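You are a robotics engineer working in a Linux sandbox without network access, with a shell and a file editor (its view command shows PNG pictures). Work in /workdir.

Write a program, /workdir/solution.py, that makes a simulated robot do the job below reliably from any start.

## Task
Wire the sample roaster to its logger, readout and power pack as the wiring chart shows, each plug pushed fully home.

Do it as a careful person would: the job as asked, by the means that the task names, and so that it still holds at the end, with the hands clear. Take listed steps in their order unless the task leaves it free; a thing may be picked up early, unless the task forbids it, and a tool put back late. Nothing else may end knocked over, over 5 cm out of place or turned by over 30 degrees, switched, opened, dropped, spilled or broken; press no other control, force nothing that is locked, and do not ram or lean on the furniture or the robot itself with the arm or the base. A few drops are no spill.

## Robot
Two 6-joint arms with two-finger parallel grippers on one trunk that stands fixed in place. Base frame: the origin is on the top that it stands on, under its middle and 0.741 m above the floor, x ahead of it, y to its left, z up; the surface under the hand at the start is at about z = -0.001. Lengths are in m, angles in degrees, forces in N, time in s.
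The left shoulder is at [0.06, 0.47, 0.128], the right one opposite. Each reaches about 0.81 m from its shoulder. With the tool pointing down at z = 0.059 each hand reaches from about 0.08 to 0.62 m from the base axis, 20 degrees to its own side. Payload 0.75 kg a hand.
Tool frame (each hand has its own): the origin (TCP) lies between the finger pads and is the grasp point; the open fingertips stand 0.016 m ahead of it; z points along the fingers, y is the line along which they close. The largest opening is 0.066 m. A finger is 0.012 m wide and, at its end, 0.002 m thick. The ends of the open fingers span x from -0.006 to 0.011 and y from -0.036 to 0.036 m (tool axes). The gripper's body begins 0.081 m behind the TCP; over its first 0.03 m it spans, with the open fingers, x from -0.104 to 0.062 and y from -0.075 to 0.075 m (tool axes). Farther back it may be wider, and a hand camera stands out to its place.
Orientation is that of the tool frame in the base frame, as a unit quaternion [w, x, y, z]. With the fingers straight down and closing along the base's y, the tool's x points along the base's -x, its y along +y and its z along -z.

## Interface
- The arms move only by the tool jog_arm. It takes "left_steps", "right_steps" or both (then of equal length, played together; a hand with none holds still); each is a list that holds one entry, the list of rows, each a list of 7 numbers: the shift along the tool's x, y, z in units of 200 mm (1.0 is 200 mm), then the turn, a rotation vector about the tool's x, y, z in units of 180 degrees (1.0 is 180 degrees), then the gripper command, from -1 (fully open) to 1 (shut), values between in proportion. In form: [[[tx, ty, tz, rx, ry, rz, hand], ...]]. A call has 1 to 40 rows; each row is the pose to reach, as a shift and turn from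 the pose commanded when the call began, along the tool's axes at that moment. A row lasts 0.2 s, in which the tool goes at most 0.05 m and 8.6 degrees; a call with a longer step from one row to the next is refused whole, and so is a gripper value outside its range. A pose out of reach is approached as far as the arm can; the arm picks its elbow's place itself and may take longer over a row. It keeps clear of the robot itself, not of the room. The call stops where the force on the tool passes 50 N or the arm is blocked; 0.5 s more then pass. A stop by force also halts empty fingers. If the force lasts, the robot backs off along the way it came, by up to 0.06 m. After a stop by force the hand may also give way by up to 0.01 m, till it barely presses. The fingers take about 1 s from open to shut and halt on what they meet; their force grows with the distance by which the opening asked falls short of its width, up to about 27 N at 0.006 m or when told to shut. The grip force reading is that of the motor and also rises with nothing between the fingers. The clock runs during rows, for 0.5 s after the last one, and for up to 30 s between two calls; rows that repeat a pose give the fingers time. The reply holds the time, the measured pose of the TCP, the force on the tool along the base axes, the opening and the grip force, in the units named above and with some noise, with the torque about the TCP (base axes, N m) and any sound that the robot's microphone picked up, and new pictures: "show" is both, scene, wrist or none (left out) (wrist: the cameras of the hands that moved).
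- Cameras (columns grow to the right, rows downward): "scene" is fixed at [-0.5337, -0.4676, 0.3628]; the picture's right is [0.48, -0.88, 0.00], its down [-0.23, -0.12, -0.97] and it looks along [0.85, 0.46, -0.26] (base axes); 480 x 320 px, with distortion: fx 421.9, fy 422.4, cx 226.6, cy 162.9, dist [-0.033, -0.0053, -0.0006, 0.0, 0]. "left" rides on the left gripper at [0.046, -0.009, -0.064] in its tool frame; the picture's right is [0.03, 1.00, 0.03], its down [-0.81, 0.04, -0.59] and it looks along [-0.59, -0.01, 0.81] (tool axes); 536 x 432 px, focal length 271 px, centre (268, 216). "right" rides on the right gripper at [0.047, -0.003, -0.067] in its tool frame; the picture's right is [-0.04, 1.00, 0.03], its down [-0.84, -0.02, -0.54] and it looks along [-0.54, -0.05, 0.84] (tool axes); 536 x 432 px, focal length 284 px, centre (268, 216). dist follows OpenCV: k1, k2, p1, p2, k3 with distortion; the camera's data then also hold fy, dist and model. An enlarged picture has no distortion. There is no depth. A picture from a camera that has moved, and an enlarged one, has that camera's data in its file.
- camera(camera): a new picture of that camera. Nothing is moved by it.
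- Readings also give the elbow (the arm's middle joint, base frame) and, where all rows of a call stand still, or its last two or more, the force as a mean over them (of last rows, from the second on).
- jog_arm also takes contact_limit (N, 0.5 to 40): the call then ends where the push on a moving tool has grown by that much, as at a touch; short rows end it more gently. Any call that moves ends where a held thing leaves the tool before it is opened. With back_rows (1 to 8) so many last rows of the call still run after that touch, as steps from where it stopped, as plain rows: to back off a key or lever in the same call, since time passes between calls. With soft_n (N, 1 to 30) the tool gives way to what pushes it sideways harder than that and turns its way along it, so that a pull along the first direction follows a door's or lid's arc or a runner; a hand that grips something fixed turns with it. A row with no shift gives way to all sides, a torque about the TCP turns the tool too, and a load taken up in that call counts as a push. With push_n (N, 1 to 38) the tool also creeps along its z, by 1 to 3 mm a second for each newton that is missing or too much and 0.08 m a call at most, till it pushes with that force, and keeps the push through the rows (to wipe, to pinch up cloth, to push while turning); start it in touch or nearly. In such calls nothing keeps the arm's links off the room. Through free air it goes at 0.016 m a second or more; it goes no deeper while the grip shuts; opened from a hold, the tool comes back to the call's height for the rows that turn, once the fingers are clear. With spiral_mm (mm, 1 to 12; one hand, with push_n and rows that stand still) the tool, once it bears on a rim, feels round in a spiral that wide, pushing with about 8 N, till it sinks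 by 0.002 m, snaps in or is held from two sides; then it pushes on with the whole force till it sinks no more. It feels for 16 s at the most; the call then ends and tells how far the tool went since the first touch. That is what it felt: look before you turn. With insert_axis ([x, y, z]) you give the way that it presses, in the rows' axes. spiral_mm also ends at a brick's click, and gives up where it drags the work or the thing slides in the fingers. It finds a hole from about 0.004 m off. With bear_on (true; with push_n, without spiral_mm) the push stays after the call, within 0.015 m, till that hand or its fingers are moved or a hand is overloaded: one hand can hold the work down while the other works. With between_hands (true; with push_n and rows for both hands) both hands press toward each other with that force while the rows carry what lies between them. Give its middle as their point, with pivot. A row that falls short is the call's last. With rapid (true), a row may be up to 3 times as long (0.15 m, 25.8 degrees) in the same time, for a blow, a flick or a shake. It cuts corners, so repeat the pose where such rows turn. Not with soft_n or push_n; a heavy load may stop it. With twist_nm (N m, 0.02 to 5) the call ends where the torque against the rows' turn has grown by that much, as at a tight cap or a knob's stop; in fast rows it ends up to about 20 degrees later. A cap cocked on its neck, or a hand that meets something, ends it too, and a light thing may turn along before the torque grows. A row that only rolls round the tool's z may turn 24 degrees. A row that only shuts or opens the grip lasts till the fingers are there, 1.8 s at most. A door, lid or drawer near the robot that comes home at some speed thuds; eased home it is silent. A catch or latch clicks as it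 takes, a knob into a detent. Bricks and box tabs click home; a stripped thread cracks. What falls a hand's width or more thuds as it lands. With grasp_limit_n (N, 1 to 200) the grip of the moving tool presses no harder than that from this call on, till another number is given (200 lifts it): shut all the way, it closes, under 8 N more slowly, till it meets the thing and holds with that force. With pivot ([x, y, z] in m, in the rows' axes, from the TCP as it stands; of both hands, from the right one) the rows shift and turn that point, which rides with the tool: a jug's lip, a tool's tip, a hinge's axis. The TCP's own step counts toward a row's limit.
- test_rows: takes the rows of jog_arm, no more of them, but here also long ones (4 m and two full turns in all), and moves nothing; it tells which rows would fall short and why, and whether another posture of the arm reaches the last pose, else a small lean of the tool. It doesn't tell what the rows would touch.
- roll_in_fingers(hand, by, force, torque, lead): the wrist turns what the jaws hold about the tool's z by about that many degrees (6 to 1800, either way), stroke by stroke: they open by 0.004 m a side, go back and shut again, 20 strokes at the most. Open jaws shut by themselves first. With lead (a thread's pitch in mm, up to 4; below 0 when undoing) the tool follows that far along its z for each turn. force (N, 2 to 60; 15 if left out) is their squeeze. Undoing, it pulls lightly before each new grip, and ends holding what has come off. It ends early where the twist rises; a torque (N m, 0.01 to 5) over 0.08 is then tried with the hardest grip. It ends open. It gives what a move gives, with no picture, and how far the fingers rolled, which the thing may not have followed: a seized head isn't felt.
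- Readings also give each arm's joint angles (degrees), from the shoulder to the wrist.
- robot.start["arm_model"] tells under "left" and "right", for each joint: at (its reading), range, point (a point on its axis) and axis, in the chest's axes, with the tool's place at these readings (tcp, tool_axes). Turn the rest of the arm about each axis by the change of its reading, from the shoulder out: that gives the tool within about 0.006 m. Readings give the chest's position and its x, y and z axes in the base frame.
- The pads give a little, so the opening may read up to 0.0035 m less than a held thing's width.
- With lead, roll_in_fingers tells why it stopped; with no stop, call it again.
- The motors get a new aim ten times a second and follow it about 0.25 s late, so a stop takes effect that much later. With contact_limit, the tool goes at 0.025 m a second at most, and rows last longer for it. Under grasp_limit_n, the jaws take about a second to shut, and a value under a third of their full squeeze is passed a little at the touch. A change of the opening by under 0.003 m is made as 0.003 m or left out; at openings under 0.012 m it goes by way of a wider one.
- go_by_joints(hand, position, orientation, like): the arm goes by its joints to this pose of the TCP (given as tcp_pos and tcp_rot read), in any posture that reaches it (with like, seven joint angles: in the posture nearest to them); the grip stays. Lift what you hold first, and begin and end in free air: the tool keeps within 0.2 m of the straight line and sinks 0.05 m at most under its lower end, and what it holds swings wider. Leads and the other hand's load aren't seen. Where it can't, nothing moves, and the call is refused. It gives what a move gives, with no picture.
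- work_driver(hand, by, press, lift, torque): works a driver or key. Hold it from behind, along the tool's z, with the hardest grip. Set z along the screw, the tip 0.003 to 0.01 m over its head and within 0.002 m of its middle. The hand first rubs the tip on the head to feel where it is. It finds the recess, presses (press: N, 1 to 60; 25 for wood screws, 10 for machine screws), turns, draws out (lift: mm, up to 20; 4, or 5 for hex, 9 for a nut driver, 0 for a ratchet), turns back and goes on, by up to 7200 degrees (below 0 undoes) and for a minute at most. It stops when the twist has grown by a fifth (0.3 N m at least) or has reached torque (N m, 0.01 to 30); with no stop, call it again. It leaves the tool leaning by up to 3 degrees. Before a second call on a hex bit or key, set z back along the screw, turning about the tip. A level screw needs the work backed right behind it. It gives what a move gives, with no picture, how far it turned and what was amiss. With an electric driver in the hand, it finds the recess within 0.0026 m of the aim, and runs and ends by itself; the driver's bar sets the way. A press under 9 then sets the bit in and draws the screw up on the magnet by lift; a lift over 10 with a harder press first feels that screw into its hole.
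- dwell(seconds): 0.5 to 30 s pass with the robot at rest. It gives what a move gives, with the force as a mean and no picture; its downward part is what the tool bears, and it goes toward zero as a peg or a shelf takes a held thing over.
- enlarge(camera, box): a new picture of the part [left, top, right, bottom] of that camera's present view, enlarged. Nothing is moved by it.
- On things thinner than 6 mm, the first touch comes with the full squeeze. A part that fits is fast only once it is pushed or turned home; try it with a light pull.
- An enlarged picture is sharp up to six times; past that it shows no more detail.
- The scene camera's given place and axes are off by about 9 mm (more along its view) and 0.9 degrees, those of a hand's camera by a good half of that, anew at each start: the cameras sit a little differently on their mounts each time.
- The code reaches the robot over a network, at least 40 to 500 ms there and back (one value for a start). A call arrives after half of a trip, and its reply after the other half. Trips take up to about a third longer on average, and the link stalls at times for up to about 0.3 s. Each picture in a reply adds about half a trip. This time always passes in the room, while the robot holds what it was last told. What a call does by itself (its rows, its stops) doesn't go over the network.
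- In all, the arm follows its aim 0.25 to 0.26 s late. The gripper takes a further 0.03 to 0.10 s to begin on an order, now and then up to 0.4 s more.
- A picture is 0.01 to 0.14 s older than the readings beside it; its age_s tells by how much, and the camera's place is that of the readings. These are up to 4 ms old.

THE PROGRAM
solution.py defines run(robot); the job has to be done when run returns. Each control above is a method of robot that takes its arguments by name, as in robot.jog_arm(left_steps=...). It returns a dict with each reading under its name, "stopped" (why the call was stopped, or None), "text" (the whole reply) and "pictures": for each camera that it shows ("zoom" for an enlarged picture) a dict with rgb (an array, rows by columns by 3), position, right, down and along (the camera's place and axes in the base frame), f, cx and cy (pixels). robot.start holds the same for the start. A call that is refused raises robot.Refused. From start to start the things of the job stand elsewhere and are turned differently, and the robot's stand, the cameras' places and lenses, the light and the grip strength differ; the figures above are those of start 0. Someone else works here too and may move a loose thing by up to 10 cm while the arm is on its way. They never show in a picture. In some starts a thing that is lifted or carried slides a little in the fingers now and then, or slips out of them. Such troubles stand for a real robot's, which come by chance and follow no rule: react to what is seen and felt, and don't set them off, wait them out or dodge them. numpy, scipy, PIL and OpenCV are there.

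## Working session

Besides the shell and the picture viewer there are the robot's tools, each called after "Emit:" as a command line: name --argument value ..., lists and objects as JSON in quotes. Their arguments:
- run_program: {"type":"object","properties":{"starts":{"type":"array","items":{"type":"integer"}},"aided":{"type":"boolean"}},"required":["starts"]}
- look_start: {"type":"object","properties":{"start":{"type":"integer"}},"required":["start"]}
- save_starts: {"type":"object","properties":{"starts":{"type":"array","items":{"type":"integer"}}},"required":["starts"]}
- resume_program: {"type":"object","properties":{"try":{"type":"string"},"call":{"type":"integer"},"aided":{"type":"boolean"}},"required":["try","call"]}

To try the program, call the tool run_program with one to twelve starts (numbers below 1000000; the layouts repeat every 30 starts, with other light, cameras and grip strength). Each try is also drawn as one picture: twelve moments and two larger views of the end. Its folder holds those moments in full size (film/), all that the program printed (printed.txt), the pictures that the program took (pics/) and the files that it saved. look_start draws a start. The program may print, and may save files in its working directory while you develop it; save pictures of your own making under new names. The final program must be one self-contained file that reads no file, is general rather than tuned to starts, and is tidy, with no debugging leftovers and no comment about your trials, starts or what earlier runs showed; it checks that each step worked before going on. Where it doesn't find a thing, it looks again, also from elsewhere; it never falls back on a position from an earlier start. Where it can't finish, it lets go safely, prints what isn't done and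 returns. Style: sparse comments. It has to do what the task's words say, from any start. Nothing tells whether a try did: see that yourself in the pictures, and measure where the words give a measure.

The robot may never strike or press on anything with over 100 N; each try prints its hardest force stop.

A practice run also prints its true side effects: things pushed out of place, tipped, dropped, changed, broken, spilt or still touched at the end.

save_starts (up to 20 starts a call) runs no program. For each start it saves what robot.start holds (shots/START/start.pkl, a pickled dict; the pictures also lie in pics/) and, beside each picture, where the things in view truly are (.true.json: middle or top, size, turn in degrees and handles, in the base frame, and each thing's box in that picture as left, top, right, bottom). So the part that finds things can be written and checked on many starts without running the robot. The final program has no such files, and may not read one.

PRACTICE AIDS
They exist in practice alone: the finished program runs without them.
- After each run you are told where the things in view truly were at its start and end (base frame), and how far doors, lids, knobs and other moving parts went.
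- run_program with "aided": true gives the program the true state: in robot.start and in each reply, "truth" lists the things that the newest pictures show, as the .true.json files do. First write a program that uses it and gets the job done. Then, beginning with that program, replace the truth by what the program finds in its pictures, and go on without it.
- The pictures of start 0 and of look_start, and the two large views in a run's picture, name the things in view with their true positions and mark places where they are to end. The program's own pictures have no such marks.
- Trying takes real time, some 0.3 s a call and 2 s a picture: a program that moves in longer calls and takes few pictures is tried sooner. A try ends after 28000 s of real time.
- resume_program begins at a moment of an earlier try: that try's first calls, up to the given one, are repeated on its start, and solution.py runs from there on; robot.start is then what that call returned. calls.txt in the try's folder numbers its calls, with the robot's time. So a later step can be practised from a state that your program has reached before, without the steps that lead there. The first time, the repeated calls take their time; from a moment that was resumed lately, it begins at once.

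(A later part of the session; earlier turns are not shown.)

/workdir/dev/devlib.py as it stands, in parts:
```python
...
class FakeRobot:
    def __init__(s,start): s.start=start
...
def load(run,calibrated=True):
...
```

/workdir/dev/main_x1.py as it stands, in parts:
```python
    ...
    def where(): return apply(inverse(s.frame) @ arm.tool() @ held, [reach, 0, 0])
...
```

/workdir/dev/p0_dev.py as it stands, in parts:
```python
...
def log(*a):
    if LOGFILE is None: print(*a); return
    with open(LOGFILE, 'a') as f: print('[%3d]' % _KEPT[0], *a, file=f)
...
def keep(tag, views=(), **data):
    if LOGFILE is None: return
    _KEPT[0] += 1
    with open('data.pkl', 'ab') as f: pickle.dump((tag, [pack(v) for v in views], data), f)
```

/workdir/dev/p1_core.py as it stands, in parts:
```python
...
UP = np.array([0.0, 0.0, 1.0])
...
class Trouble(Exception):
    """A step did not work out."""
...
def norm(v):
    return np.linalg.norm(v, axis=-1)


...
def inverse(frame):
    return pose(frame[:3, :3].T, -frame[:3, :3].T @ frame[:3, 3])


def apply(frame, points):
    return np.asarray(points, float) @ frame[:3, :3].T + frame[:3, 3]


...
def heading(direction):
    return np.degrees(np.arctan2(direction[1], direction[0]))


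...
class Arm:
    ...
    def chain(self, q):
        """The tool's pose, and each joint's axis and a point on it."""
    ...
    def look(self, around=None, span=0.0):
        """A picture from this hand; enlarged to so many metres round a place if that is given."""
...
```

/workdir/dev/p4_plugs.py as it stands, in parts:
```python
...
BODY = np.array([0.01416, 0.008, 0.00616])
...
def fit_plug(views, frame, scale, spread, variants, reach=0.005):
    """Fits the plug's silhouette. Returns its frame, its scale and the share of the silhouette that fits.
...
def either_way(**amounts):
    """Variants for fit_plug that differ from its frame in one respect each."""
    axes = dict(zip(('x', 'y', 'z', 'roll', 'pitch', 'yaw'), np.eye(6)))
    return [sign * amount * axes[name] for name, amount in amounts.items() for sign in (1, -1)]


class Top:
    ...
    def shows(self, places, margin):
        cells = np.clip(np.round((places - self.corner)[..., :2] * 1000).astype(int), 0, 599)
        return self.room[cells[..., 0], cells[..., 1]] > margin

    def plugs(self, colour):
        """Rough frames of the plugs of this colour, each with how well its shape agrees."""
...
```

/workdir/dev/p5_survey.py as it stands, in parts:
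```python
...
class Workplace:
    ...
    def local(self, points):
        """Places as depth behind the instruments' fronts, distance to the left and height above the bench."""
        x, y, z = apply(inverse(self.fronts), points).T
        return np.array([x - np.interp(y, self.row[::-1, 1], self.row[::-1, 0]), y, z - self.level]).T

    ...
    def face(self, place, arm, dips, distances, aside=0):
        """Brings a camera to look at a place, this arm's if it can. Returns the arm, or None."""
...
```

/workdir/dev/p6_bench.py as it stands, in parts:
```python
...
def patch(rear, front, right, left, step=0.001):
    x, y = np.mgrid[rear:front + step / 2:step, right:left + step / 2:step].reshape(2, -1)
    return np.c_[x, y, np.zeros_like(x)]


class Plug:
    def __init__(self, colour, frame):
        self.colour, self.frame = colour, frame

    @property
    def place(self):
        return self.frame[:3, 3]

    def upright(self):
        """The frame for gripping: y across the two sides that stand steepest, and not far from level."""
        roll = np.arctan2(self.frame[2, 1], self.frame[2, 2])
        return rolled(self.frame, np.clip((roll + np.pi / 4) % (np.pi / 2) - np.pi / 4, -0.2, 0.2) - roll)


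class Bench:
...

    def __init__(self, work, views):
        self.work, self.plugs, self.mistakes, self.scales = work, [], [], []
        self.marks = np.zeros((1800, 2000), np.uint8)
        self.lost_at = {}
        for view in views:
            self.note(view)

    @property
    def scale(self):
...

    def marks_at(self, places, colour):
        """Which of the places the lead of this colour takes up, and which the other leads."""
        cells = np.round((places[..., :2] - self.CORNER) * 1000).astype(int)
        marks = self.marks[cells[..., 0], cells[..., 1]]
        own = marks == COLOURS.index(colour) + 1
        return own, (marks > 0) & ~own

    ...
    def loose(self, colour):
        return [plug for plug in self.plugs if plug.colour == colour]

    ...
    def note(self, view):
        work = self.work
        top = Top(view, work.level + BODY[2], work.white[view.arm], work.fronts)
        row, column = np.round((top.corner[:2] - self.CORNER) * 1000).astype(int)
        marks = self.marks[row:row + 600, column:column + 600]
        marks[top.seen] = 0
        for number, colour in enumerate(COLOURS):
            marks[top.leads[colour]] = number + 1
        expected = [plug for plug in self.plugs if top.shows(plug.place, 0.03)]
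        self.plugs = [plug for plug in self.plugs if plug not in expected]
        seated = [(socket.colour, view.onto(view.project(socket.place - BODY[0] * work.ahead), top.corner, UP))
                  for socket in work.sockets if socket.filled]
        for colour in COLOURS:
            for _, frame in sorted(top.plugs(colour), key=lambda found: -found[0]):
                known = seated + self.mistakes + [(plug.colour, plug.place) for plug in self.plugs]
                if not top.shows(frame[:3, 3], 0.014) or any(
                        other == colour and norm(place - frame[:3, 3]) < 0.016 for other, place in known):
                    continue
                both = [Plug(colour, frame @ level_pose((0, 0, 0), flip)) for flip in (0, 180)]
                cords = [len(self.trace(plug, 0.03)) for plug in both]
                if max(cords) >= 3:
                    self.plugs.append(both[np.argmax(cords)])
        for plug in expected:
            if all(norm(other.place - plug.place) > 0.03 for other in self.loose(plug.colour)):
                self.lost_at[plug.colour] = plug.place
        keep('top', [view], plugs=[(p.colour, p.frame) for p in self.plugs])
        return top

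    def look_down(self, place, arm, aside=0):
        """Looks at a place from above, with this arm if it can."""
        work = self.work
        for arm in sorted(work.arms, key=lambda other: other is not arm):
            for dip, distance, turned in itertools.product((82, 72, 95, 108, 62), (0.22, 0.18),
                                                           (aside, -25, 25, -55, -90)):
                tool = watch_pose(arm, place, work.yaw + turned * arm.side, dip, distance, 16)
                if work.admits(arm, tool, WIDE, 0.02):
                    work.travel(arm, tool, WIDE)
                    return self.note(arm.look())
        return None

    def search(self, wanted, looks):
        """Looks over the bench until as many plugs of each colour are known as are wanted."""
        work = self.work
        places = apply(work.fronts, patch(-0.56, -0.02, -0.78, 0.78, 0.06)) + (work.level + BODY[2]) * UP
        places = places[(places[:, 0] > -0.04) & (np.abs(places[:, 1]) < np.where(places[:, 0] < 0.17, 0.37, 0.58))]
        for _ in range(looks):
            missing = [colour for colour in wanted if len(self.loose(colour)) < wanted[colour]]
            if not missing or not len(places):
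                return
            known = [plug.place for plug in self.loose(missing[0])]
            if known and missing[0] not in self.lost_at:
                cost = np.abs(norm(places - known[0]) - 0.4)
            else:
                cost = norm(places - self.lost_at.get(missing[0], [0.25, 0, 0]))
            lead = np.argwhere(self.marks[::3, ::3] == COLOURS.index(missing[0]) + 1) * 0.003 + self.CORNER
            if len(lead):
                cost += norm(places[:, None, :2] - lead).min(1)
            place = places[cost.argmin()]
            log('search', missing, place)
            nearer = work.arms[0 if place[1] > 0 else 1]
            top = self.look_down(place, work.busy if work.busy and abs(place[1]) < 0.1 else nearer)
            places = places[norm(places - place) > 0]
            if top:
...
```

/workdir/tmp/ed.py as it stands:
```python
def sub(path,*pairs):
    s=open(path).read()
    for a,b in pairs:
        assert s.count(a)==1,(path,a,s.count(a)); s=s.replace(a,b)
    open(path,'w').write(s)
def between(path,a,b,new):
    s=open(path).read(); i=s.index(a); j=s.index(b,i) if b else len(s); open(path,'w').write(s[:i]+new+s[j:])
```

```bash
cd /workdir && cat dev/p2_calib.py; cat dev/devlib.py; cat tmp/pick.py; ls tmp/cache; ls runs
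```

```text
# ---------------------------------------------------------------- self-calibration

def features(view):
    sift = cv2.SIFT_create(1200, contrastThreshold=0.025, enable_precise_upscale=True)
    keys, codes = sift.detectAndCompute(cv2.cvtColor(view.rgb, cv2.COLOR_RGB2GRAY), view.clear(0.004))
    if codes is None:
        return np.zeros((0, 2)), np.zeros((0, 128), np.float32)
    flat = (np.array([key.pt for key in keys]) + 0.5 - view.centre) / view.f
    return flat, np.sqrt(codes / np.maximum(codes.sum(1, keepdims=True), 1))


def feature_tracks(views):
    """Lists of (view number, place in its picture), one for each point seen three times or more."""
    found, links = [features(view) for view in views], []
    for i, j in itertools.combinations(range(len(views)), 2):
        if min(len(found[i][0]), len(found[j][0])) < 15:
            continue
        apart = np.sqrt(np.maximum(2 - 2 * found[i][1] @ found[j][1].T, 0))
        best, two = apart.argmin(1), np.partition(apart, 1, axis=1)
        a = np.flatnonzero((two[:, 0] < 0.72 * two[:, 1]) & (apart.argmin(0)[best] == np.arange(len(best))))
        b = best[a]
        ray_a, ray_b = (views[k].rays(views[k].centre + views[k].f * found[k][0][n]) for k, n in ((i, a), (j, b)))
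        base = views[j].place - views[i].place
        plausible = np.abs(np.cross(ray_a, ray_b) @ base) < 0.15 * norm(base) + 0.01
        a, b = a[plausible], b[plausible]
        if len(a) < 12:
            continue
        agree = cv2.findEssentialMat(found[i][0][a], found[j][0][b], np.eye(3), cv2.RANSAC, 0.999, 0.0025)[1]
        if agree is not None and agree.sum() >= 12:
            links += [(apart[m, n], (i, m), (j, n)) for m, n, good in zip(a, b, agree.ravel()) if good]
    groups = {}
    for _, a, b in sorted(links):
        first, second = groups.setdefault(a, dict([a])), groups.setdefault(b, dict([b]))
        if not first.keys() & second.keys():
            first.update(second)
            groups.update((member, first) for member in second.items())
    tracks = {id(group): group for group in groups.values() if len(group) >= 3}
    return [[(i, found[i][0][n]) for i, n in group.items()] for group in tracks.values()]


def calibrate(arms, views):
    """Bundle adjustment of the joints' offsets and the cameras' mounts. Returns the points that fit well."""
    tracks = feature_tracks(views)
    if len(tracks) < 40:
        raise Trouble('too little is in view to calibrate the hands')
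    of_view = np.array([i for track in tracks for i, _ in track])
    of_point = np.array([k for k, track in enumerate(tracks) for _ in track])
    flat = np.array([place for track in tracks for _, place in track])
    count, size = len(tracks), 24 + 6 * len(views)

    def per_point(values):
        total = np.zeros((count,) + values.shape[1:])
        np.add.at(total, of_point, values)
        return total

    poses = np.array([view.pose for view in views])[of_view]
    rays = unit(np.einsum('nij,nj->ni', poses[:, :3, :3], np.c_[flat, np.ones(len(flat))]))
    across = np.eye(3) - 0.995 * rays[:, :, None] * rays[:, None, :]
    pulls = across @ (poses[:, :3, 3] + 0.35 * rays)[:, :, None]
    points = np.linalg.solve(per_point(across), per_point(pulls))[:, :, 0]
    spread = np.r_[np.tile([0.02] * 3 + [0.05] * 3 + [0.005] * 3 + [0.007] * 3, 2),
                   np.tile([0.00012] * 3 + [0.0003] * 3, len(views))]
    values = np.zeros(size)
    for k, arm in enumerate(arms):
        values[12 * k:12 * k + 12] = np.r_[arm.offset, (arm.mount - arm.given_mount)[:3, 3],
                                           turn_vector(arm.mount[:3, :3] @ arm.given_mount[:3, :3].T)]
    for step in range(26):
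        motion, poses = np.zeros((len(views), 6, size)), []
        for i, view in enumerate(views):
            first, own = 12 * arms.index(view.arm), slice(24 + 6 * i, 30 + 6 * i)
            motion[i, :, first:first + 6] = view.arm.jacobian(view.q + view.arm.offset, view.place)
            motion[i, :, first + 6:first + 12] = np.kron(np.eye(2), view.tool[:3, :3])
            motion[i, :, own] = np.eye(6)
            poses.append(pose(turn(values[own][3:]) @ view.pose[:3, :3], view.place + values[own][:3]))
        poses, motion = np.array(poses)[of_view], motion.reshape(-1, size)
        arrow = points[of_point] - poses[:, :3, 3]
        seen = np.einsum('nji,nj->ni', poses[:, :3, :3], arrow)
        depth = np.maximum(seen[:, 2:], 0.03)
        miss = (seen[:, :2] / depth - flat) * 300
        weight = 1 / (0.4 * np.sqrt(1 + (norm(miss) / max(0.5, 25 * 0.72 ** step)) ** 2))
        lens = np.concatenate([np.tile(np.eye(2), (len(flat), 1, 1)), -(seen[:, :2] / depth)[:, :, None]], 2)
        by_point = lens @ poses[:, :3, :3].transpose(0, 2, 1) * (300 * weight / depth[:, 0])[:, None, None]
        by_view = np.concatenate([-by_point, np.cross(by_point, arrow[:, None])], 2)
        pull = (miss * weight[:, None])[:, :, None]
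        view_normal, view_pull = np.zeros((len(views), 6, len(views), 6)), np.zeros((len(views), 6))
        for i in range(len(views)):
            rows = by_view[of_view == i].reshape(-1, 6)
            view_normal[i, :, i], view_pull[i] = rows.T @ rows, rows.T @ pull[of_view == i].ravel()
        coupling = np.zeros((count, len(views), 6, 3))
        coupling[of_point, of_view] = by_view.transpose(0, 2, 1) @ by_point
        coupling = coupling.reshape(count, -1, 3)
        looseness = np.linalg.inv(per_point(by_point.transpose(0, 2, 1) @ by_point) + np.eye(3) * 1e4 * 0.7 ** step)
        point_pull = per_point(by_point.transpose(0, 2, 1) @ pull)
        carried = coupling @ looseness
        normal = view_normal.reshape(len(motion), -1) - np.tensordot(carried, coupling, ((0, 2), (0, 2)))
        # A view that was taken off its read pose lets go of it.
        stray = np.r_[np.zeros(24), np.repeat(((values / spread)[24:].reshape(-1, 6) ** 2).sum(1), 6)]
        prior = 1 / spread ** 2 / (1 + stray / 20 * (step > 15))
        change = -np.linalg.solve(motion.T @ normal @ motion + np.diag(prior),
                                  motion.T @ (view_pull.ravel() - (carried @ point_pull).sum(0)[:, 0]) + prior * values)
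        values += change
        points -= (looseness @ (point_pull + ((motion @ change) @ coupling)[:, :, None]))[:, :, 0]
        for arm, own in zip(arms, values[:24].reshape(2, 12)):
            arm.offset = own[:6].copy()
            arm.mount = pose(turn(own[9:]) @ arm.given_mount[:3, :3], arm.given_mount[:3, 3] + own[6:9])
        for view in views:
            view.update()
    if np.median(norm(miss)) > 0.8:
        raise Trouble('the pictures do not agree with each other')
    sure = (per_point((norm(miss) < 0.8) * 1.0) >= 3) & (np.trace(looseness, axis1=1, axis2=2) < 0.004 ** 2)
    log('calibrate', len(views), count, np.median(norm(miss)), (norm(miss) < 0.8).mean(), sure.sum(), 'stray', np.sqrt(stray[24::6]).round(1))
    for own in values[:24].reshape(2, 12): log('  ', np.degrees(own[:6]).round(2), (own[6:9] * 1000).round(1), np.degrees(own[9:]).round(2))
    return points[sure]


def best_plane(points, tolerance, upright=False):
    """A frame in the plane that holds most points (x away from the robot, y to the left), and those points."""
    if len(points) < 15:
        raise Trouble('the chart or the instruments are not in view')
    keep = [1, 1, 0] if upright else [1, 1, 1]
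    a, b, c = points[np.random.default_rng(0).integers(len(points), size=(3, 400))]
    normals = unit(np.cross(b - a, UP if upright else c - a))
    near = (np.abs(normals @ points.T - (normals * a).sum(1)[:, None]) < tolerance) & (np.abs(normals[:, :1]) > 0.5)
    inside = near[near.sum(1).argmax()]
    if inside.sum() < 12:
        raise Trouble('the chart or the instruments are not in view')
    for _ in range(3):
        middle = points[inside].mean(0)
        offsets = (points[inside] - middle) * keep
        normal = np.linalg.eigh(offsets.T @ offsets + np.diag(1e3 * (1 - np.array(keep))))[1][:, 0]
        inside = np.abs((points - middle) @ normal) < tolerance
    normal = normal * np.sign(normal[0])
    left = unit(np.cross(UP, normal))
    return pose(np.c_[normal, left, np.cross(normal, left)], middle * keep), points[inside]


def chart_and_fronts(points):
    chart = best_plane(points[points[:, 2] > 0.09], 0.003)
    ahead = apply(inverse(chart[0]), points)[:, 0] < -0.03
    return chart, best_plane(points[ahead & (points[:, 2] < 0.06)], 0.0025, upright=True)


def watch_pose(arm, target, yaw, dip, distance, drop=0.0):
    """A tool pose whose camera sees target from that way, drop degrees below the picture's middle."""
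    along = arm.mount[:3, 2]
    tool = tool_pose((0, 0, 0), yaw, 90 - dip + drop - np.degrees(np.arctan2(-along[0], along[2])))
    ray = turn(UP * np.radians(yaw)) @ [np.cos(np.radians(dip)), 0, -np.sin(np.radians(dip))]
    return shifted(tool, target - distance * ray - apply(tool, arm.mount[:3, 3]))
# offline helpers
import pickle, glob, sys, os, json
import numpy as np
np.set_printoptions(precision=4,suppress=True,linewidth=200)
for _f in sorted(glob.glob('/workdir/dev/p[0-9]*.py')): exec(compile(open(_f).read(),_f,'exec'))
class FakeRobot:
    def __init__(s,start): s.start=start
def save(name,rgb): cv2.imwrite('/workdir/tmp/'+name,np.clip(rgb,0,255).astype(np.uint8)[...,::-1] if rgb.ndim==3 else np.clip(rgb,0,255).astype(np.uint8))
def tile(ims,cols,name='m.png',scale=1):
    ims=[np.dstack([i]*3) if i.ndim==2 else i for i in ims]
    ims=[np.clip(i,0,255).astype(np.uint8) for i in ims]
    if scale!=1: ims=[cv2.resize(i,None,fx=scale,fy=scale,interpolation=cv2.INTER_AREA) for i in ims]
    h=max(i.shape[0] for i in ims);w=max(i.shape[1] for i in ims)
    W=np.zeros((h*((len(ims)+cols-1)//cols),w*cols,3),np.uint8)
    for k,i in enumerate(ims): W[k//cols*h:k//cols*h+i.shape[0],k%cols*w:k%cols*w+i.shape[1]]=i
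    save(name,W)
def flip(im,text=None):
    im=np.ascontiguousarray(im[::-1,::-1])
    if text is not None: cv2.putText(im,str(text),(4,22),0,0.7,(0,255,255),2)
    return im
LOGFILE=None
def load(run,calibrated=True):
    if not os.path.isdir(str(run)): run=sorted(glob.glob(f'/workdir/runs/*_start{run}'))[-1]
    R=[]
    with open(run+'/data.pkl','rb') as f:
        while True:
            try: R.append(pickle.load(f))
            except EOFError: break
    st=R[0][2]['start']; arms=[Arm(FakeRobot(st),n) for n in('left','right')]
    for t,v,d in R:
        if t=='cal' and calibrated:
            for a,(o,m) in zip(arms,d['cal']): a.offset,a.mount=o,m
    return arms,[(t,[unpack(x,arms) for x in v],d) for t,v,d in R]
def draw_fit(v,frame,scale,edge=None,kind='jack'):
    im=v.rgb.copy();e=outline(v,frame,scale)
    for p in outline_pixels(v,frame,scale,*e[:3]): cv2.circle(im,tuple(((p-.5)*16).astype(int)),16,(0,255,255),-1,cv2.LINE_AA,4)
    if edge is not None:
        for p,w in zip(edge[3],edge[4]):
            if w>.12: cv2.circle(im,tuple(((p-.5)*16).astype(int)),10,(255,0,255),-1,cv2.LINE_AA,4)
    p=v.project(apply(frame,[(BODY[0]+PIN_LENGTH[kind])*scale,0,0]));cv2.drawMarker(im,tuple(p.astype(int)),(0,255,0),0,8)
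    return im
def workof(run):
    arms,R=load(run);D={t:(v,d) for t,v,d in R}
    if 'near' not in D:
        st=R[0][2]['start'];C=pickle.load(open('/workdir/tmp/cache/%.4f_%.4f_%.2f.pkl' % (st['left_tcp_pos'][0], st['right_tcp_pos'][1], st['pictures']['left']['f']),'rb'))
        for k in ('near','reading','far'): D[k]=[unpack(x,arms) for x in C[k][0]],None
    return arms,R,interpret(arms,D['cal'][1]['points'],D['near'][0],D['reading'][0]+D['far'][0])
exec(open('/workdir/dev/devlib.py').read())
# python3 tmp/pick.py RUN k k k-k ...
arms,R=load(sys.argv[1]); ks=[]
for a in sys.argv[2:]:
    a=list(map(int,a.split('-'))); ks+=range(a[0],a[-1]+1)
out=[]
for k in ks:
    t,vs,d=R[k]
    for v in vs:
        im=v.rgb.copy()
        if 'plug' in d:
            try: im=draw_fit(v,d['plug'],d['scale'])
            except Exception: pass
        for c,f in d.get('plugs',[]):
            p=v.project(apply(f,[[0,0,0],[.025,0,0]])).astype(int)
            if np.abs(p).max()<3000: cv2.arrowedLine(im,tuple(p[0]),tuple(p[1]),(255,0,255),1)
        out.append(flip(im if len(ks)<=6 else cv2.resize(im,(400,322),interpolation=cv2.INTER_AREA),f'{k} {t}'))
tile(out,3 if len(ks)<=6 else 4)
0.2871_-0.2596_326.00.pkl
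0.2878_-0.3986_293.80.pkl
0.3046_-0.1210_313.50.pkl
0.3353_-0.1490_287.10.pkl
0.3354_-0.1611_290.50.pkl
0.3410_-0.2525_325.00.pkl
0.3454_-0.2292_335.50.pkl
0.3466_-0.2161_283.40.pkl
0.3467_-0.3006_308.10.pkl
0.3487_-0.1958_305.00.pkl
0.3952_-0.3815_276.60.pkl
002_start1
005_start0
006_start1
006_start2
007_start2
008_start1
008_start11
008_start14
008_start19
008_start2
008_start30
009_start19
010_start19
011_start19
012_start19
012_start2
013_start120
013_start121
013_start122
013_start123
013_start124
013_start125
013_start126
013_start127
013_start128
013_start129
013_start130
013_start131
014_start120
014_start121
014_start123
014_start124
014_start125
014_start128
015_start121
015_start124
015_start128
016_start125
017_start120
017_start121
017_start123
017_start124
017_start125
017_start128
018_start121
018_start123
018_start128
```

```bash
cd /workdir && ls runs/017_start124/ runs/017_start124/film | head -40; grep -E '== next|!!|gap|RESULT|lay down|rake|tow|search|~' runs/017_start124/log.txt | cut -c1-170 | head -120
```

```text
runs/017_start124/:
calls.txt
data.pkl
film
film.png
log.txt
pics
printed.txt
solution.py

runs/017_start124/film:
00_0s.png
01_28s.png
02_68s.png
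03_97s.png
04_127s.png
05_189s.png
06_237s.png
07_330s.png
08_416s.png
09_520s.png
10_716s.png
11_784s.png
[   9] search ['yellow'] [ 0.2827  0.0934 -0.0003]
[  14] == next green 3
[  62]   gap green -0.2 1.0
[  62] == next green 2
[ 107]   gap green -0.0 1.0
[ 107] == next red 4
[ 113] !! trouble no hand can get at the red plug
[ 113] == next red 4
[ 116] !! trouble no hand can get at the red plug
[ 116] == next blue 8
[ 122]    ~ 126.9 ['right hand out of reach, approached as far as the arm can: row 20 (row 20: the arm would m']
[ 122] !! trouble the right arm did not get where it was sent
[ 122] == next red 4
[ 126] !! trouble no hand can get at the red plug
[ 126] == next yellow 1
[ 188]   gap yellow -0.2 0.99
[ 188] == next red 0
[ 251]   gap red 0.7 1.0
[ 251] == next blue 6
[ 311]   gap blue -0.1 1.0
[ 311] == next white 9
[ 393]   gap white -2.8 0.8
[ 393] == next blue 8
[ 400]    ~ 347.0 ['right hand out of reach, approached as far as the arm can: row 22 (row 22: the arm would m']
[ 400] !! trouble the right arm did not get where it was sent
[ 400] == next white 7
[ 403] !! trouble the white plug is no longer where it was
[ 403] == next red 4
[ 413] lay down [ 0.2696 -0.1361 -0.0003] -12
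[ 442] == next red 4
[ 517]   gap red 0.3 1.0
[ 517] == next blue 8
[ 525]    ~ 448.9 ['right hand out of reach, approached as far as the arm can: row 17 (row 17: the arm would m']
[ 525] !! trouble the right arm did not get where it was sent
[ 525] == next blue 8
[ 532]    ~ 460.6 ['right hand out of reach, approached as far as the arm can: row 19 (row 19: the arm would m']
[ 532] !! trouble the right arm did not get where it was sent
[ 532] == next yellow 5
[ 689]    ~ 554.4 ['stopped in row 5 (right hand): the arm was blocked (hand on something outside); the comman']
[ 693]    ~ 556.9 ['stopped in row 5 (right hand): the arm was blocked (hand on something outside); the comman']
[ 699]    ~ 559.6 ['stopped in row 6 (right hand): the arm was blocked (hand on something outside); the comman']
[ 708]   gap yellow 2.9 0.84
[ 712]   gap yellow 2.7 0.92
[ 743]    ~ 586.4 ['stopped in row 6 (right hand): the arm was blocked; the commanded pose is now the measured']
[ 752]    ~ 589.0 ['stopped in row 5 (right hand): the arm was blocked; the commanded pose is now the measured']
[ 759]    ~ 591.5 ['stopped in row 5 (right hand): the arm was blocked; the commanded pose is now the measured']
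[ 766]   gap yellow 2.8 0.79
[ 770]   gap yellow 2.3 0.9
[ 799]    ~ 617.7 ['stopped in row 6 (right hand): the arm was blocked; the commanded pose is now the measured']
[ 807]    ~ 620.2 ['stopped in row 5 (right hand): the arm was blocked; the commanded pose is now the measured']
[ 814]    ~ 622.9 ['stopped in row 6 (right hand): the arm was blocked; the commanded pose is now the measured']
[ 823]   gap yellow 3.0 0.77
[ 826]   gap yellow 2.6 0.91
[ 826] == next white 7
[ 829] tow 0.17 17 right [-0.084 -0.085  0.   ]
[ 837] !! trouble the fingers do not hold the white cord alone
[ 839] == next white 7
[ 844] tow 0.13 9 right [-0.043 -0.112  0.   ]
[ 854] !! trouble the fingers do not hold the white cord alone
[ 859] == next white 7
[ 863] tow 0.12 7 right [-0.084 -0.086  0.   ]
[ 875] !! trouble the fingers do not hold the white cord alone
[ 880] == next white 7
[ 884] tow 0.09 7 right [-0.052 -0.073  0.   ]
[ 894] !! trouble the fingers do not hold the white cord alone
[ 898] == next white 7
[ 903] !! trouble what looked like a white plug is none
[ 903] == next blue 8
[ 910]    ~ 727.5 ['right hand out of reach, approached as far as the arm can: row 20 (row 20: the arm would m']
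[ 910] !! trouble the right arm did not get where it was sent
[ 910] == next blue 8
[ 916]    ~ 736.8 ['right hand out of reach, approached as far as the arm can: row 15 (row 15: the arm would m']
[ 916] !! trouble the right arm did not get where it was sent
[ 916] == next blue 8
[ 923]    ~ 748.0 ['right hand out of reach, approached as far as the arm can: row 19 (row 19: the arm would m']
[ 923] !! trouble the right arm did not get where it was sent
[ 923] == next blue 8
[ 932]    ~ 760.4 ['right hand out of reach, approached as far as the arm can: row 21 (row 21: the arm would m']
[ 932] !! trouble the right arm did not get where it was sent
[ 932] RESULT +++++?+--+
[ 937]   gap green -0.2 1.0
[ 940]   gap red 0.1 0.93
[ 943]   gap yellow 3.0 0.96
[ 945]   gap blue 0.4 0.95
[ 949]   gap white 0.5 1.0
```

View /workdir/runs/017_start124/film.png

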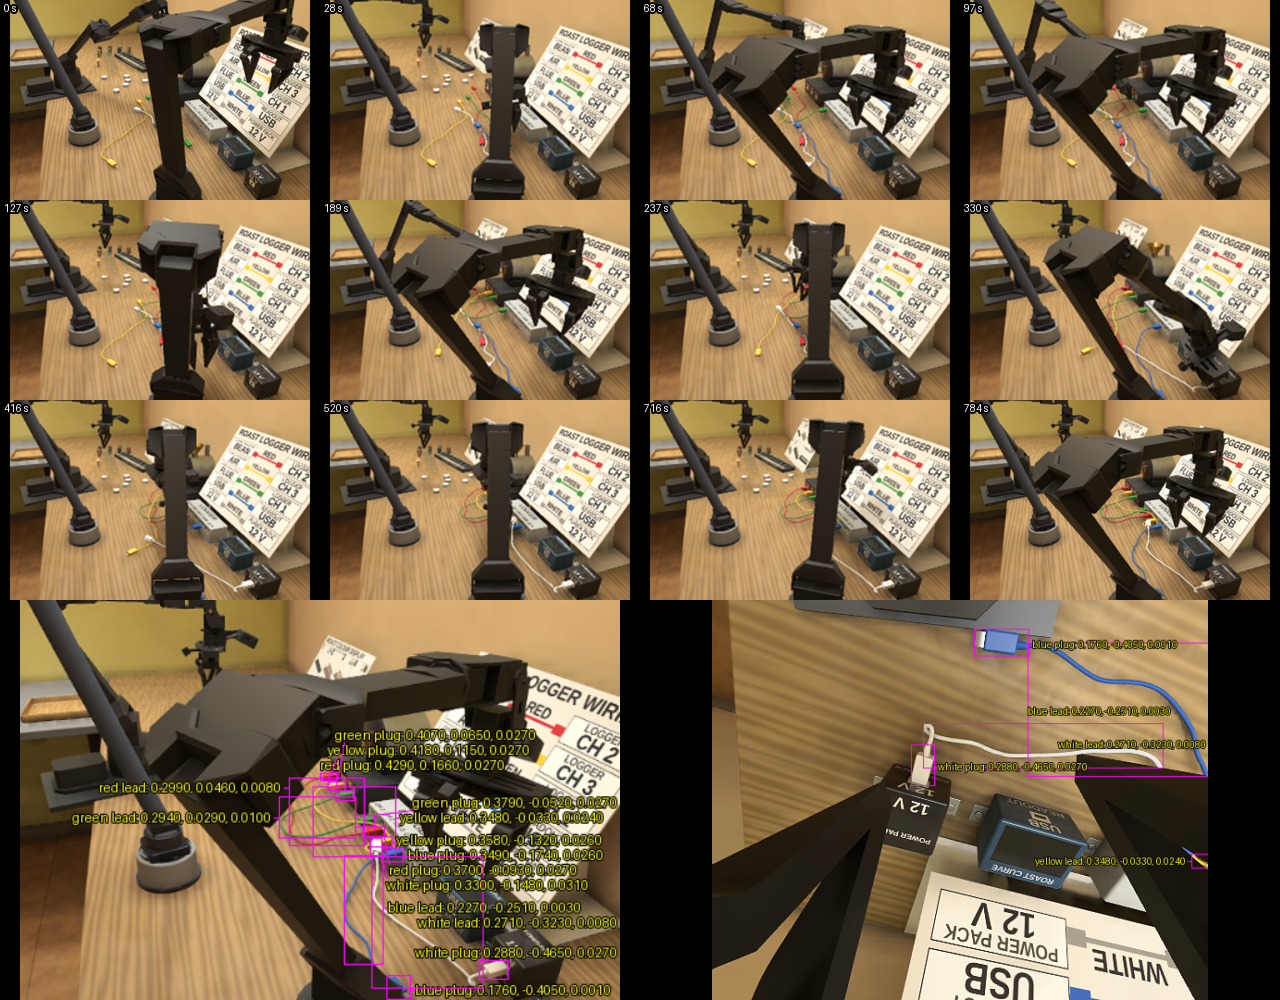

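```bash
cd /workdir && sed -n 1,60p runs/017_start121/log.txt | cut -c1-170; cat tmp/t7.py
```

```text
[   6] assign [0.98 0.99 0.98 0.99 0.99 0.99 0.98 0.98 0.97 0.99] [0 4 1 5 2 3 8 6 9 7]
[   9] == next blue 6
[  14] inspect blue [0.4519 0.0551 0.0035] 82 0.96 d -0.015
[  15] rake 0.004 0 left 30
[  20]   down [-0.9 -0.3 -2.4]
[  23] == next green 2
[  26] inspect green [0.3707 0.2692 0.0037] 43 0.93 d -0.082
[  27] grip 0.01 left 30 0 False
[  30]   hover [ 0.6 -0.8  0.1] [ 0.01 -0.    1.  ] 1.019 0.91 z 6.4
[  32]   hover [ 0.6  0.3 -0.5] [ 0.   -0.01  1.  ] 1.024 0.94 z 5.9
[  33]   miss [ 0.2  0.3 -0.4]
[  35]   shut 15.3
[  42]   held [ 3.3 -1.  16.7] [0.4 0.4 0.1] 0.97
[  42]   sight [ 0.   -0.19 -0.03]
[  48]     before [-4.5  0.6  0.2] for 0.1 0.0 -0.0
[  51]     advance [ 0.9 -0.6  0.2] for 0.1 0.0 -0.0
[  54]     press 10 [4.4 0.4 0.6] 
[  56]     press 10.0 [7.6 0.3 0.5] 
[  59]     press 10.0 [8.8 0.3 0.5] 
[  62]     press 17.5 [13.3  0.3  0.4] *
[  64]   gap green -0.4 1.0
[  64] == next blue 8
[  69] inspect blue [ 0.4331 -0.2774  0.0036] -119 0.95 d -0.058
[  69] grip 1.46 right 0 -0.004 False
[  73]   hover [0.5 0.2 0. ] [-0.04 -0.01  1.  ] 1.028 0.95 z 6.4
[  75]   hover [ 0.1 -0.1  0. ] [-0.07 -0.01  1.  ] 1.029 0.97 z 6.4
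[  76]   miss [ 0.9  0.2 -1.9]
[  78]   shut 15.3
[  78] lay down [ 0.4092 -0.244   0.0036] 4
[  93] == next blue 8
[  96] inspect blue [ 0.4167 -0.2521  0.0037] -22 1.0 d -0.073
[  96] grip 0.01 right 30 0 False
[  99]   hover [-0.3  0.6  0. ] [-0.01 -0.    1.  ] 1.031 0.92 z 6.4
[ 101]   hover [ 0.5 -0.2 -0.7] [0.01 0.   1.  ] 1.033 0.9 z 5.7
[ 102]   miss [-0.1  0.8  1. ]
[ 103]   shut 15.3
[ 112]   held [ 3.2  0.3 18.1] [-0.1  0.  -0.5] 0.99
[ 112]   sight [0.   0.03 0.15]
[ 119]     before [-4.  -0.5  0.2] for 0.0 0.0 0.0
[ 123]     advance [ 1.2  0.3 -0.1] for 0.0 0.0 0.0
[ 125]     press 10 [ 4.9  0.2 -0. ] 
[ 128]     press 10.0 [9.1 0.2 0. ] *
[ 130]   gap blue 0.3 1.0
[ 130] == next green 3
[ 136] inspect green [ 0.3347 -0.0556  0.0037] -75 0.98 d -0.14
[ 137] grip 0.04 left 30 0 False
[ 139]   hover [-0.3  0.3 -0. ] [-0. -0.  1.] 1.029 1.0 z 6.4
[ 141]   hover [ 0.  -0.3 -0.3] [-0.01 -0.    1.  ] 1.029 1.0 z 6.1
[ 142]   miss [-0.   0.9  0.3]
[ 143]   shut 15.3
[ 158]   held [ 3.8 -1.1 17.6] [ 0.1  0.3 -0.3] 0.96
[ 158]   sight [ 0.    0.15 -0.04]
[ 166]     before [-4.5 -0.4  0.1] for 0.1 -0.0 -0.0
[ 169]     advance [1.1 0.3 0.5] for 0.1 -0.0 -0.0
[ 172]     press 10 [5.6 0.2 0.3] 
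[ 175]     press 10.0 [ 8.7  0.1 -0. ] 
[ 178]     press 10.0 [ 9.5 -0.2  0.1] 
[ 181]     press 17.5 [13.8 -0.3 -0.1] *
[ 183]   gap green -0.4 1.0
[ 183] == next blue 6
exec(open('/workdir/dev/devlib.py').read())
_log=log
def log(*a): pass
def setup(st):
    arms,R=load(f'/workdir/runs/013_start{st}'); D={t:(v,d) for t,v,d in R}
    work=interpret(arms,D['cal'][1]['points'],D['near'][0],D['reading'][0]+D['far'][0])
    for a in arms: a.q=a.solve(parked(a))
    return arms,work,Bench(work,D['above'][0]),D
if len(sys.argv)>1:
  for st in map(int,sys.argv[1:]):
    arms,work,bench,D=setup(st); P=Planner(work,bench)
    print(st,{c[0]:len(bench.loose(c)) for c in COLOURS},'trace',[len(bench.trace(p,.2)) for p in bench.plugs],'grips',[len(P.seating_grips(s)) for s in work.sockets])
    o=[]
    while bench.plugs:
        try: p,s=P.next_pair()
        except Trouble: break
        t=time.time();c=P.choose_grip(p,s,.006);t1=time.time();tw=P.towing(p,s)
        ch=P.tried[-1][2] if c else None
        o.append(f"{p.colour[0]}{work.sockets.index(s)}:"+(f"{ch[0].name[0]}{ch[1]}{'' if not ch[3] and P.can_seat(c[0],inverse(c[1]),s) else 'L'}" if c else 'NONE')+('' if tw else '(notow)'))
        bench.plugs.remove(p);s.filled=True
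    print('   ',*o,round(t1-t,1),round(time.time()-t1,1),flush=True)
```

```bash
cd /workdir && cat > tmp/e1.py <<'EOF'
exec(open('/workdir/tmp/ed.py').read())
P='/workdir/dev/p6_bench.py'
between(P,"    def __init__(self, work, views):","    def marks_at",'''    def __init__(self, work, views):
        self.work, self.plugs, self.mistakes = work, [], []
        self.marks = np.zeros((1800, 2000), np.uint8)
        self.recent, self.lost_at = [], {}
        for view in views:
            self.note(view)

''')
between(P,"        for plug in expected:\n",None,'''        for plug in expected:
            if all(norm(other.place - plug.place) > 0.025 for other in self.loose(plug.colour)):
                if self.marks_at(apply(plug.frame, FOOTPRINT), plug.colour)[0].mean() > 0.45:
                    self.plugs.append(plug)
                else:
                    self.lost_at[plug.colour] = plug.place
        self.recent.append(top)
        keep('top', [view], plugs=[(p.colour, p.frame) for p in self.plugs])

    def look_down(self, place, arm=None, aside=0):
        """Looks at a place from above. Returns the arm that did, or None."""
        work = self.work
        arm = arm or (work.busy if abs(place[1]) < 0.15 else None) or work.arms[0 if place[1] > 0 else 1]
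        arm = work.face(place, arm, (82, 72, 95, 108, 62), (0.22, 0.18), aside)
        if arm:
            self.note(arm.look())
        return arm

    def search(self, colour, looks):
        """Follows the lead of this colour over the bench until its loose plugs are known."""
        work = self.work
        ends = [socket for socket in work.sockets if socket.colour == colour]
        places = apply(work.fronts, patch(-0.575, -0.025, -0.8, 0.8, 0.05)) + (work.level + BODY[2]) * UP
        places = places[(places[:, 0] > -0.06) & (np.abs(places[:, 1]) < np.where(places[:, 0] < 0.15, 0.38, 0.6))]
        for _ in range(looks):
            for top in self.recent:
                places = places[~top.shows(places, 0.04)]
            if len(self.loose(colour)) >= sum(not socket.filled for socket in ends) or not len(places):
                return
            hints = [socket.place for socket in ends if socket.filled] + [self.lost_at.get(colour, [0.25, 0, 0])]
            lead = np.concatenate([top.places[::2, ::2][top.leads[colour][::2, ::2]] for top in self.recent] + [hints])
            place = places[np.exp(-norm(places[:, None] - lead) / 0.02).sum(1).argmax()]
            log('search', colour, place)
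            places = places[norm(places - place) > 0]
            self.look_down(place)

    def inspect(self, plug, arm, aside):
        """Looks closely at where the plug was last seen, and returns it as it lies now."""
        for _ in range(3):
            arm = self.look_down(plug.place, arm, aside)
            near = [other for other in self.loose(plug.colour) if norm(other.place - plug.place) < 0.12]
            if not arm or not near:
                self.plugs = [other for other in self.plugs if other is not plug]
                raise Trouble(f'the {plug.colour} plug is no longer where it was')
            before, plug = plug, min(near, key=lambda other: norm(other.place - plug.place))
            if norm(plug.place - before.place) < 0.03:
                break
        view = arm.look(plug.place, 0.08)
        toward = apply(inverse(plug.frame), view.place)
        variants = either_way(y=0.002) + either_way(roll=np.pi / 2)[:1]
        variants += [np.r_[toward / toward[2] * height, 0, 0, 0] for height in (0.012, 0.026)]
        frame, share = fit_plug([view], plug.frame, self.work.scale, (0.004, 0.004, 0.0015, 0.1, 0.1, 0.12), variants)
        log('inspect', plug.colour, frame[:3, 3], round(heading(frame[:3, 0])), round(share, 2), 'd', self.work.local(frame[:3, 3])[::2].round(3))
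        keep('inspect', [view], plug=frame, scale=self.work.scale, first=plug.frame)
        if share < 0.4:
            self.plugs.remove(plug)
            self.mistakes.append((plug.colour, plug.place))
            raise Trouble(f'what looked like a {plug.colour} plug is none')
        plug.frame = frame
        return plug
''')
sub(P,("class Plug:\n","FOOTPRINT = patch(-0.012, 0.012, -0.007, 0.007)\n\n\nclass Plug:\n"))
EOF
python3 tmp/e1.py; grep -h 'shove' runs/01[4-7]*/log.txt | head -30; grep -h 'cord ' runs/01[4-7]*/log.txt; python3 - <<'EOF'
exec(open('/workdir/dev/devlib.py').read())
arms,R=load('/workdir/runs/018_start121')
print(np.degrees(arms[0].limits).T, np.degrees(arms[1].limits).T, arms[0].chain(arms[0].q)[1])
EOF
```

```text
[ 503]   shove 4.3
[ 507]     shove 12 [-4.4  0.9  1.7] False
[ 512]     shove 20 [-4.4  1.1  1.6] False
[ 517]     shove 27 [-4.3  1.3  1.4] False
[ 522]     shove 33 [-3.9  1.1  1.2] False
[ 527]     shove 39 [-2.6  1.1  0.9] False
[ 538]   shove 4.6
[ 543]     shove 12 [-3.4  0.6  2.5] False
[ 547]     shove 20 [-3.   1.2  2.8] True
[ 287]   shove 5.4
[ 292]     shove 12 [-3.3 -0.5  2.8] False
[ 297]     shove 20 [-0.4  0.8  2.8] False
[ 303]     shove 27 [2.5 0.4 2.1] True
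[ 721]   shove 4.8
[ 729]     shove 12 [-2.9  1.3  3.1] False
[ 738]     shove 20 [-2.6  1.1  2.9] False
[ 746]     shove 27 [-2.3  0.3  2.5] False
[ 754]     shove 33 [-1.8  0.1  2.4] False
[ 761]     shove 39 [-2.1  0.1  2.6] False
[ 778]   shove 4.8
[ 786]     shove 12 [-3.1  0.1  2.6] False
[ 794]     shove 20 [-2.8  0.2  2.5] False
[ 802]     shove 27 [-2.8 -0.3  2.6] False
[ 809]     shove 33 [-2.8  0.6  3. ] False
[ 816]     shove 39 [-2.4 -0.3  3. ] False
[ 373]   shove 5.4
[ 378]     shove 12 [-1.1  0.   4.1] False
[ 386]     shove 20 [-1.1 -0.2  3.9] False
[ 392]     shove 27 [-0.8 -1.4  3.3] False
[ 398]     shove 33 [-0.8 -1.5  2.8] False
[ 200]   cord 3.1
[ 605]   cord 5.3
[ 297]   cord 2.4
[ 323]   cord 2.4
[ 625]   cord 3.0
[ 837]   cord 0.3
[ 837] !! trouble the fingers do not hold the white cord alone
[ 854]   cord 0.3
[ 854] !! trouble the fingers do not hold the white cord alone
[ 875]   cord 0.1
[ 875] !! trouble the fingers do not hold the white cord alone
[ 894]   cord 0.3
[ 894] !! trouble the fingers do not hold the white cord alone
[ 586]   cord 2.5
[[-175. -104.    2. -175. -105. -175.]
 [ 175.   70.  178.  175.  126.  175.]] [[-175. -104.    2. -175. -105. -175.]
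 [ 175.   70.  178.  175.  126.  175.]] [[ 0.      0.     -1.    ]
 [ 0.7648  0.6442  0.    ]
 [ 0.7648  0.6442 -0.    ]
 [-0.638   0.7575 -0.1385]
 [ 0.7649  0.6441 -0.0008]
 [ 0.015  -0.0165  0.9998]]
```

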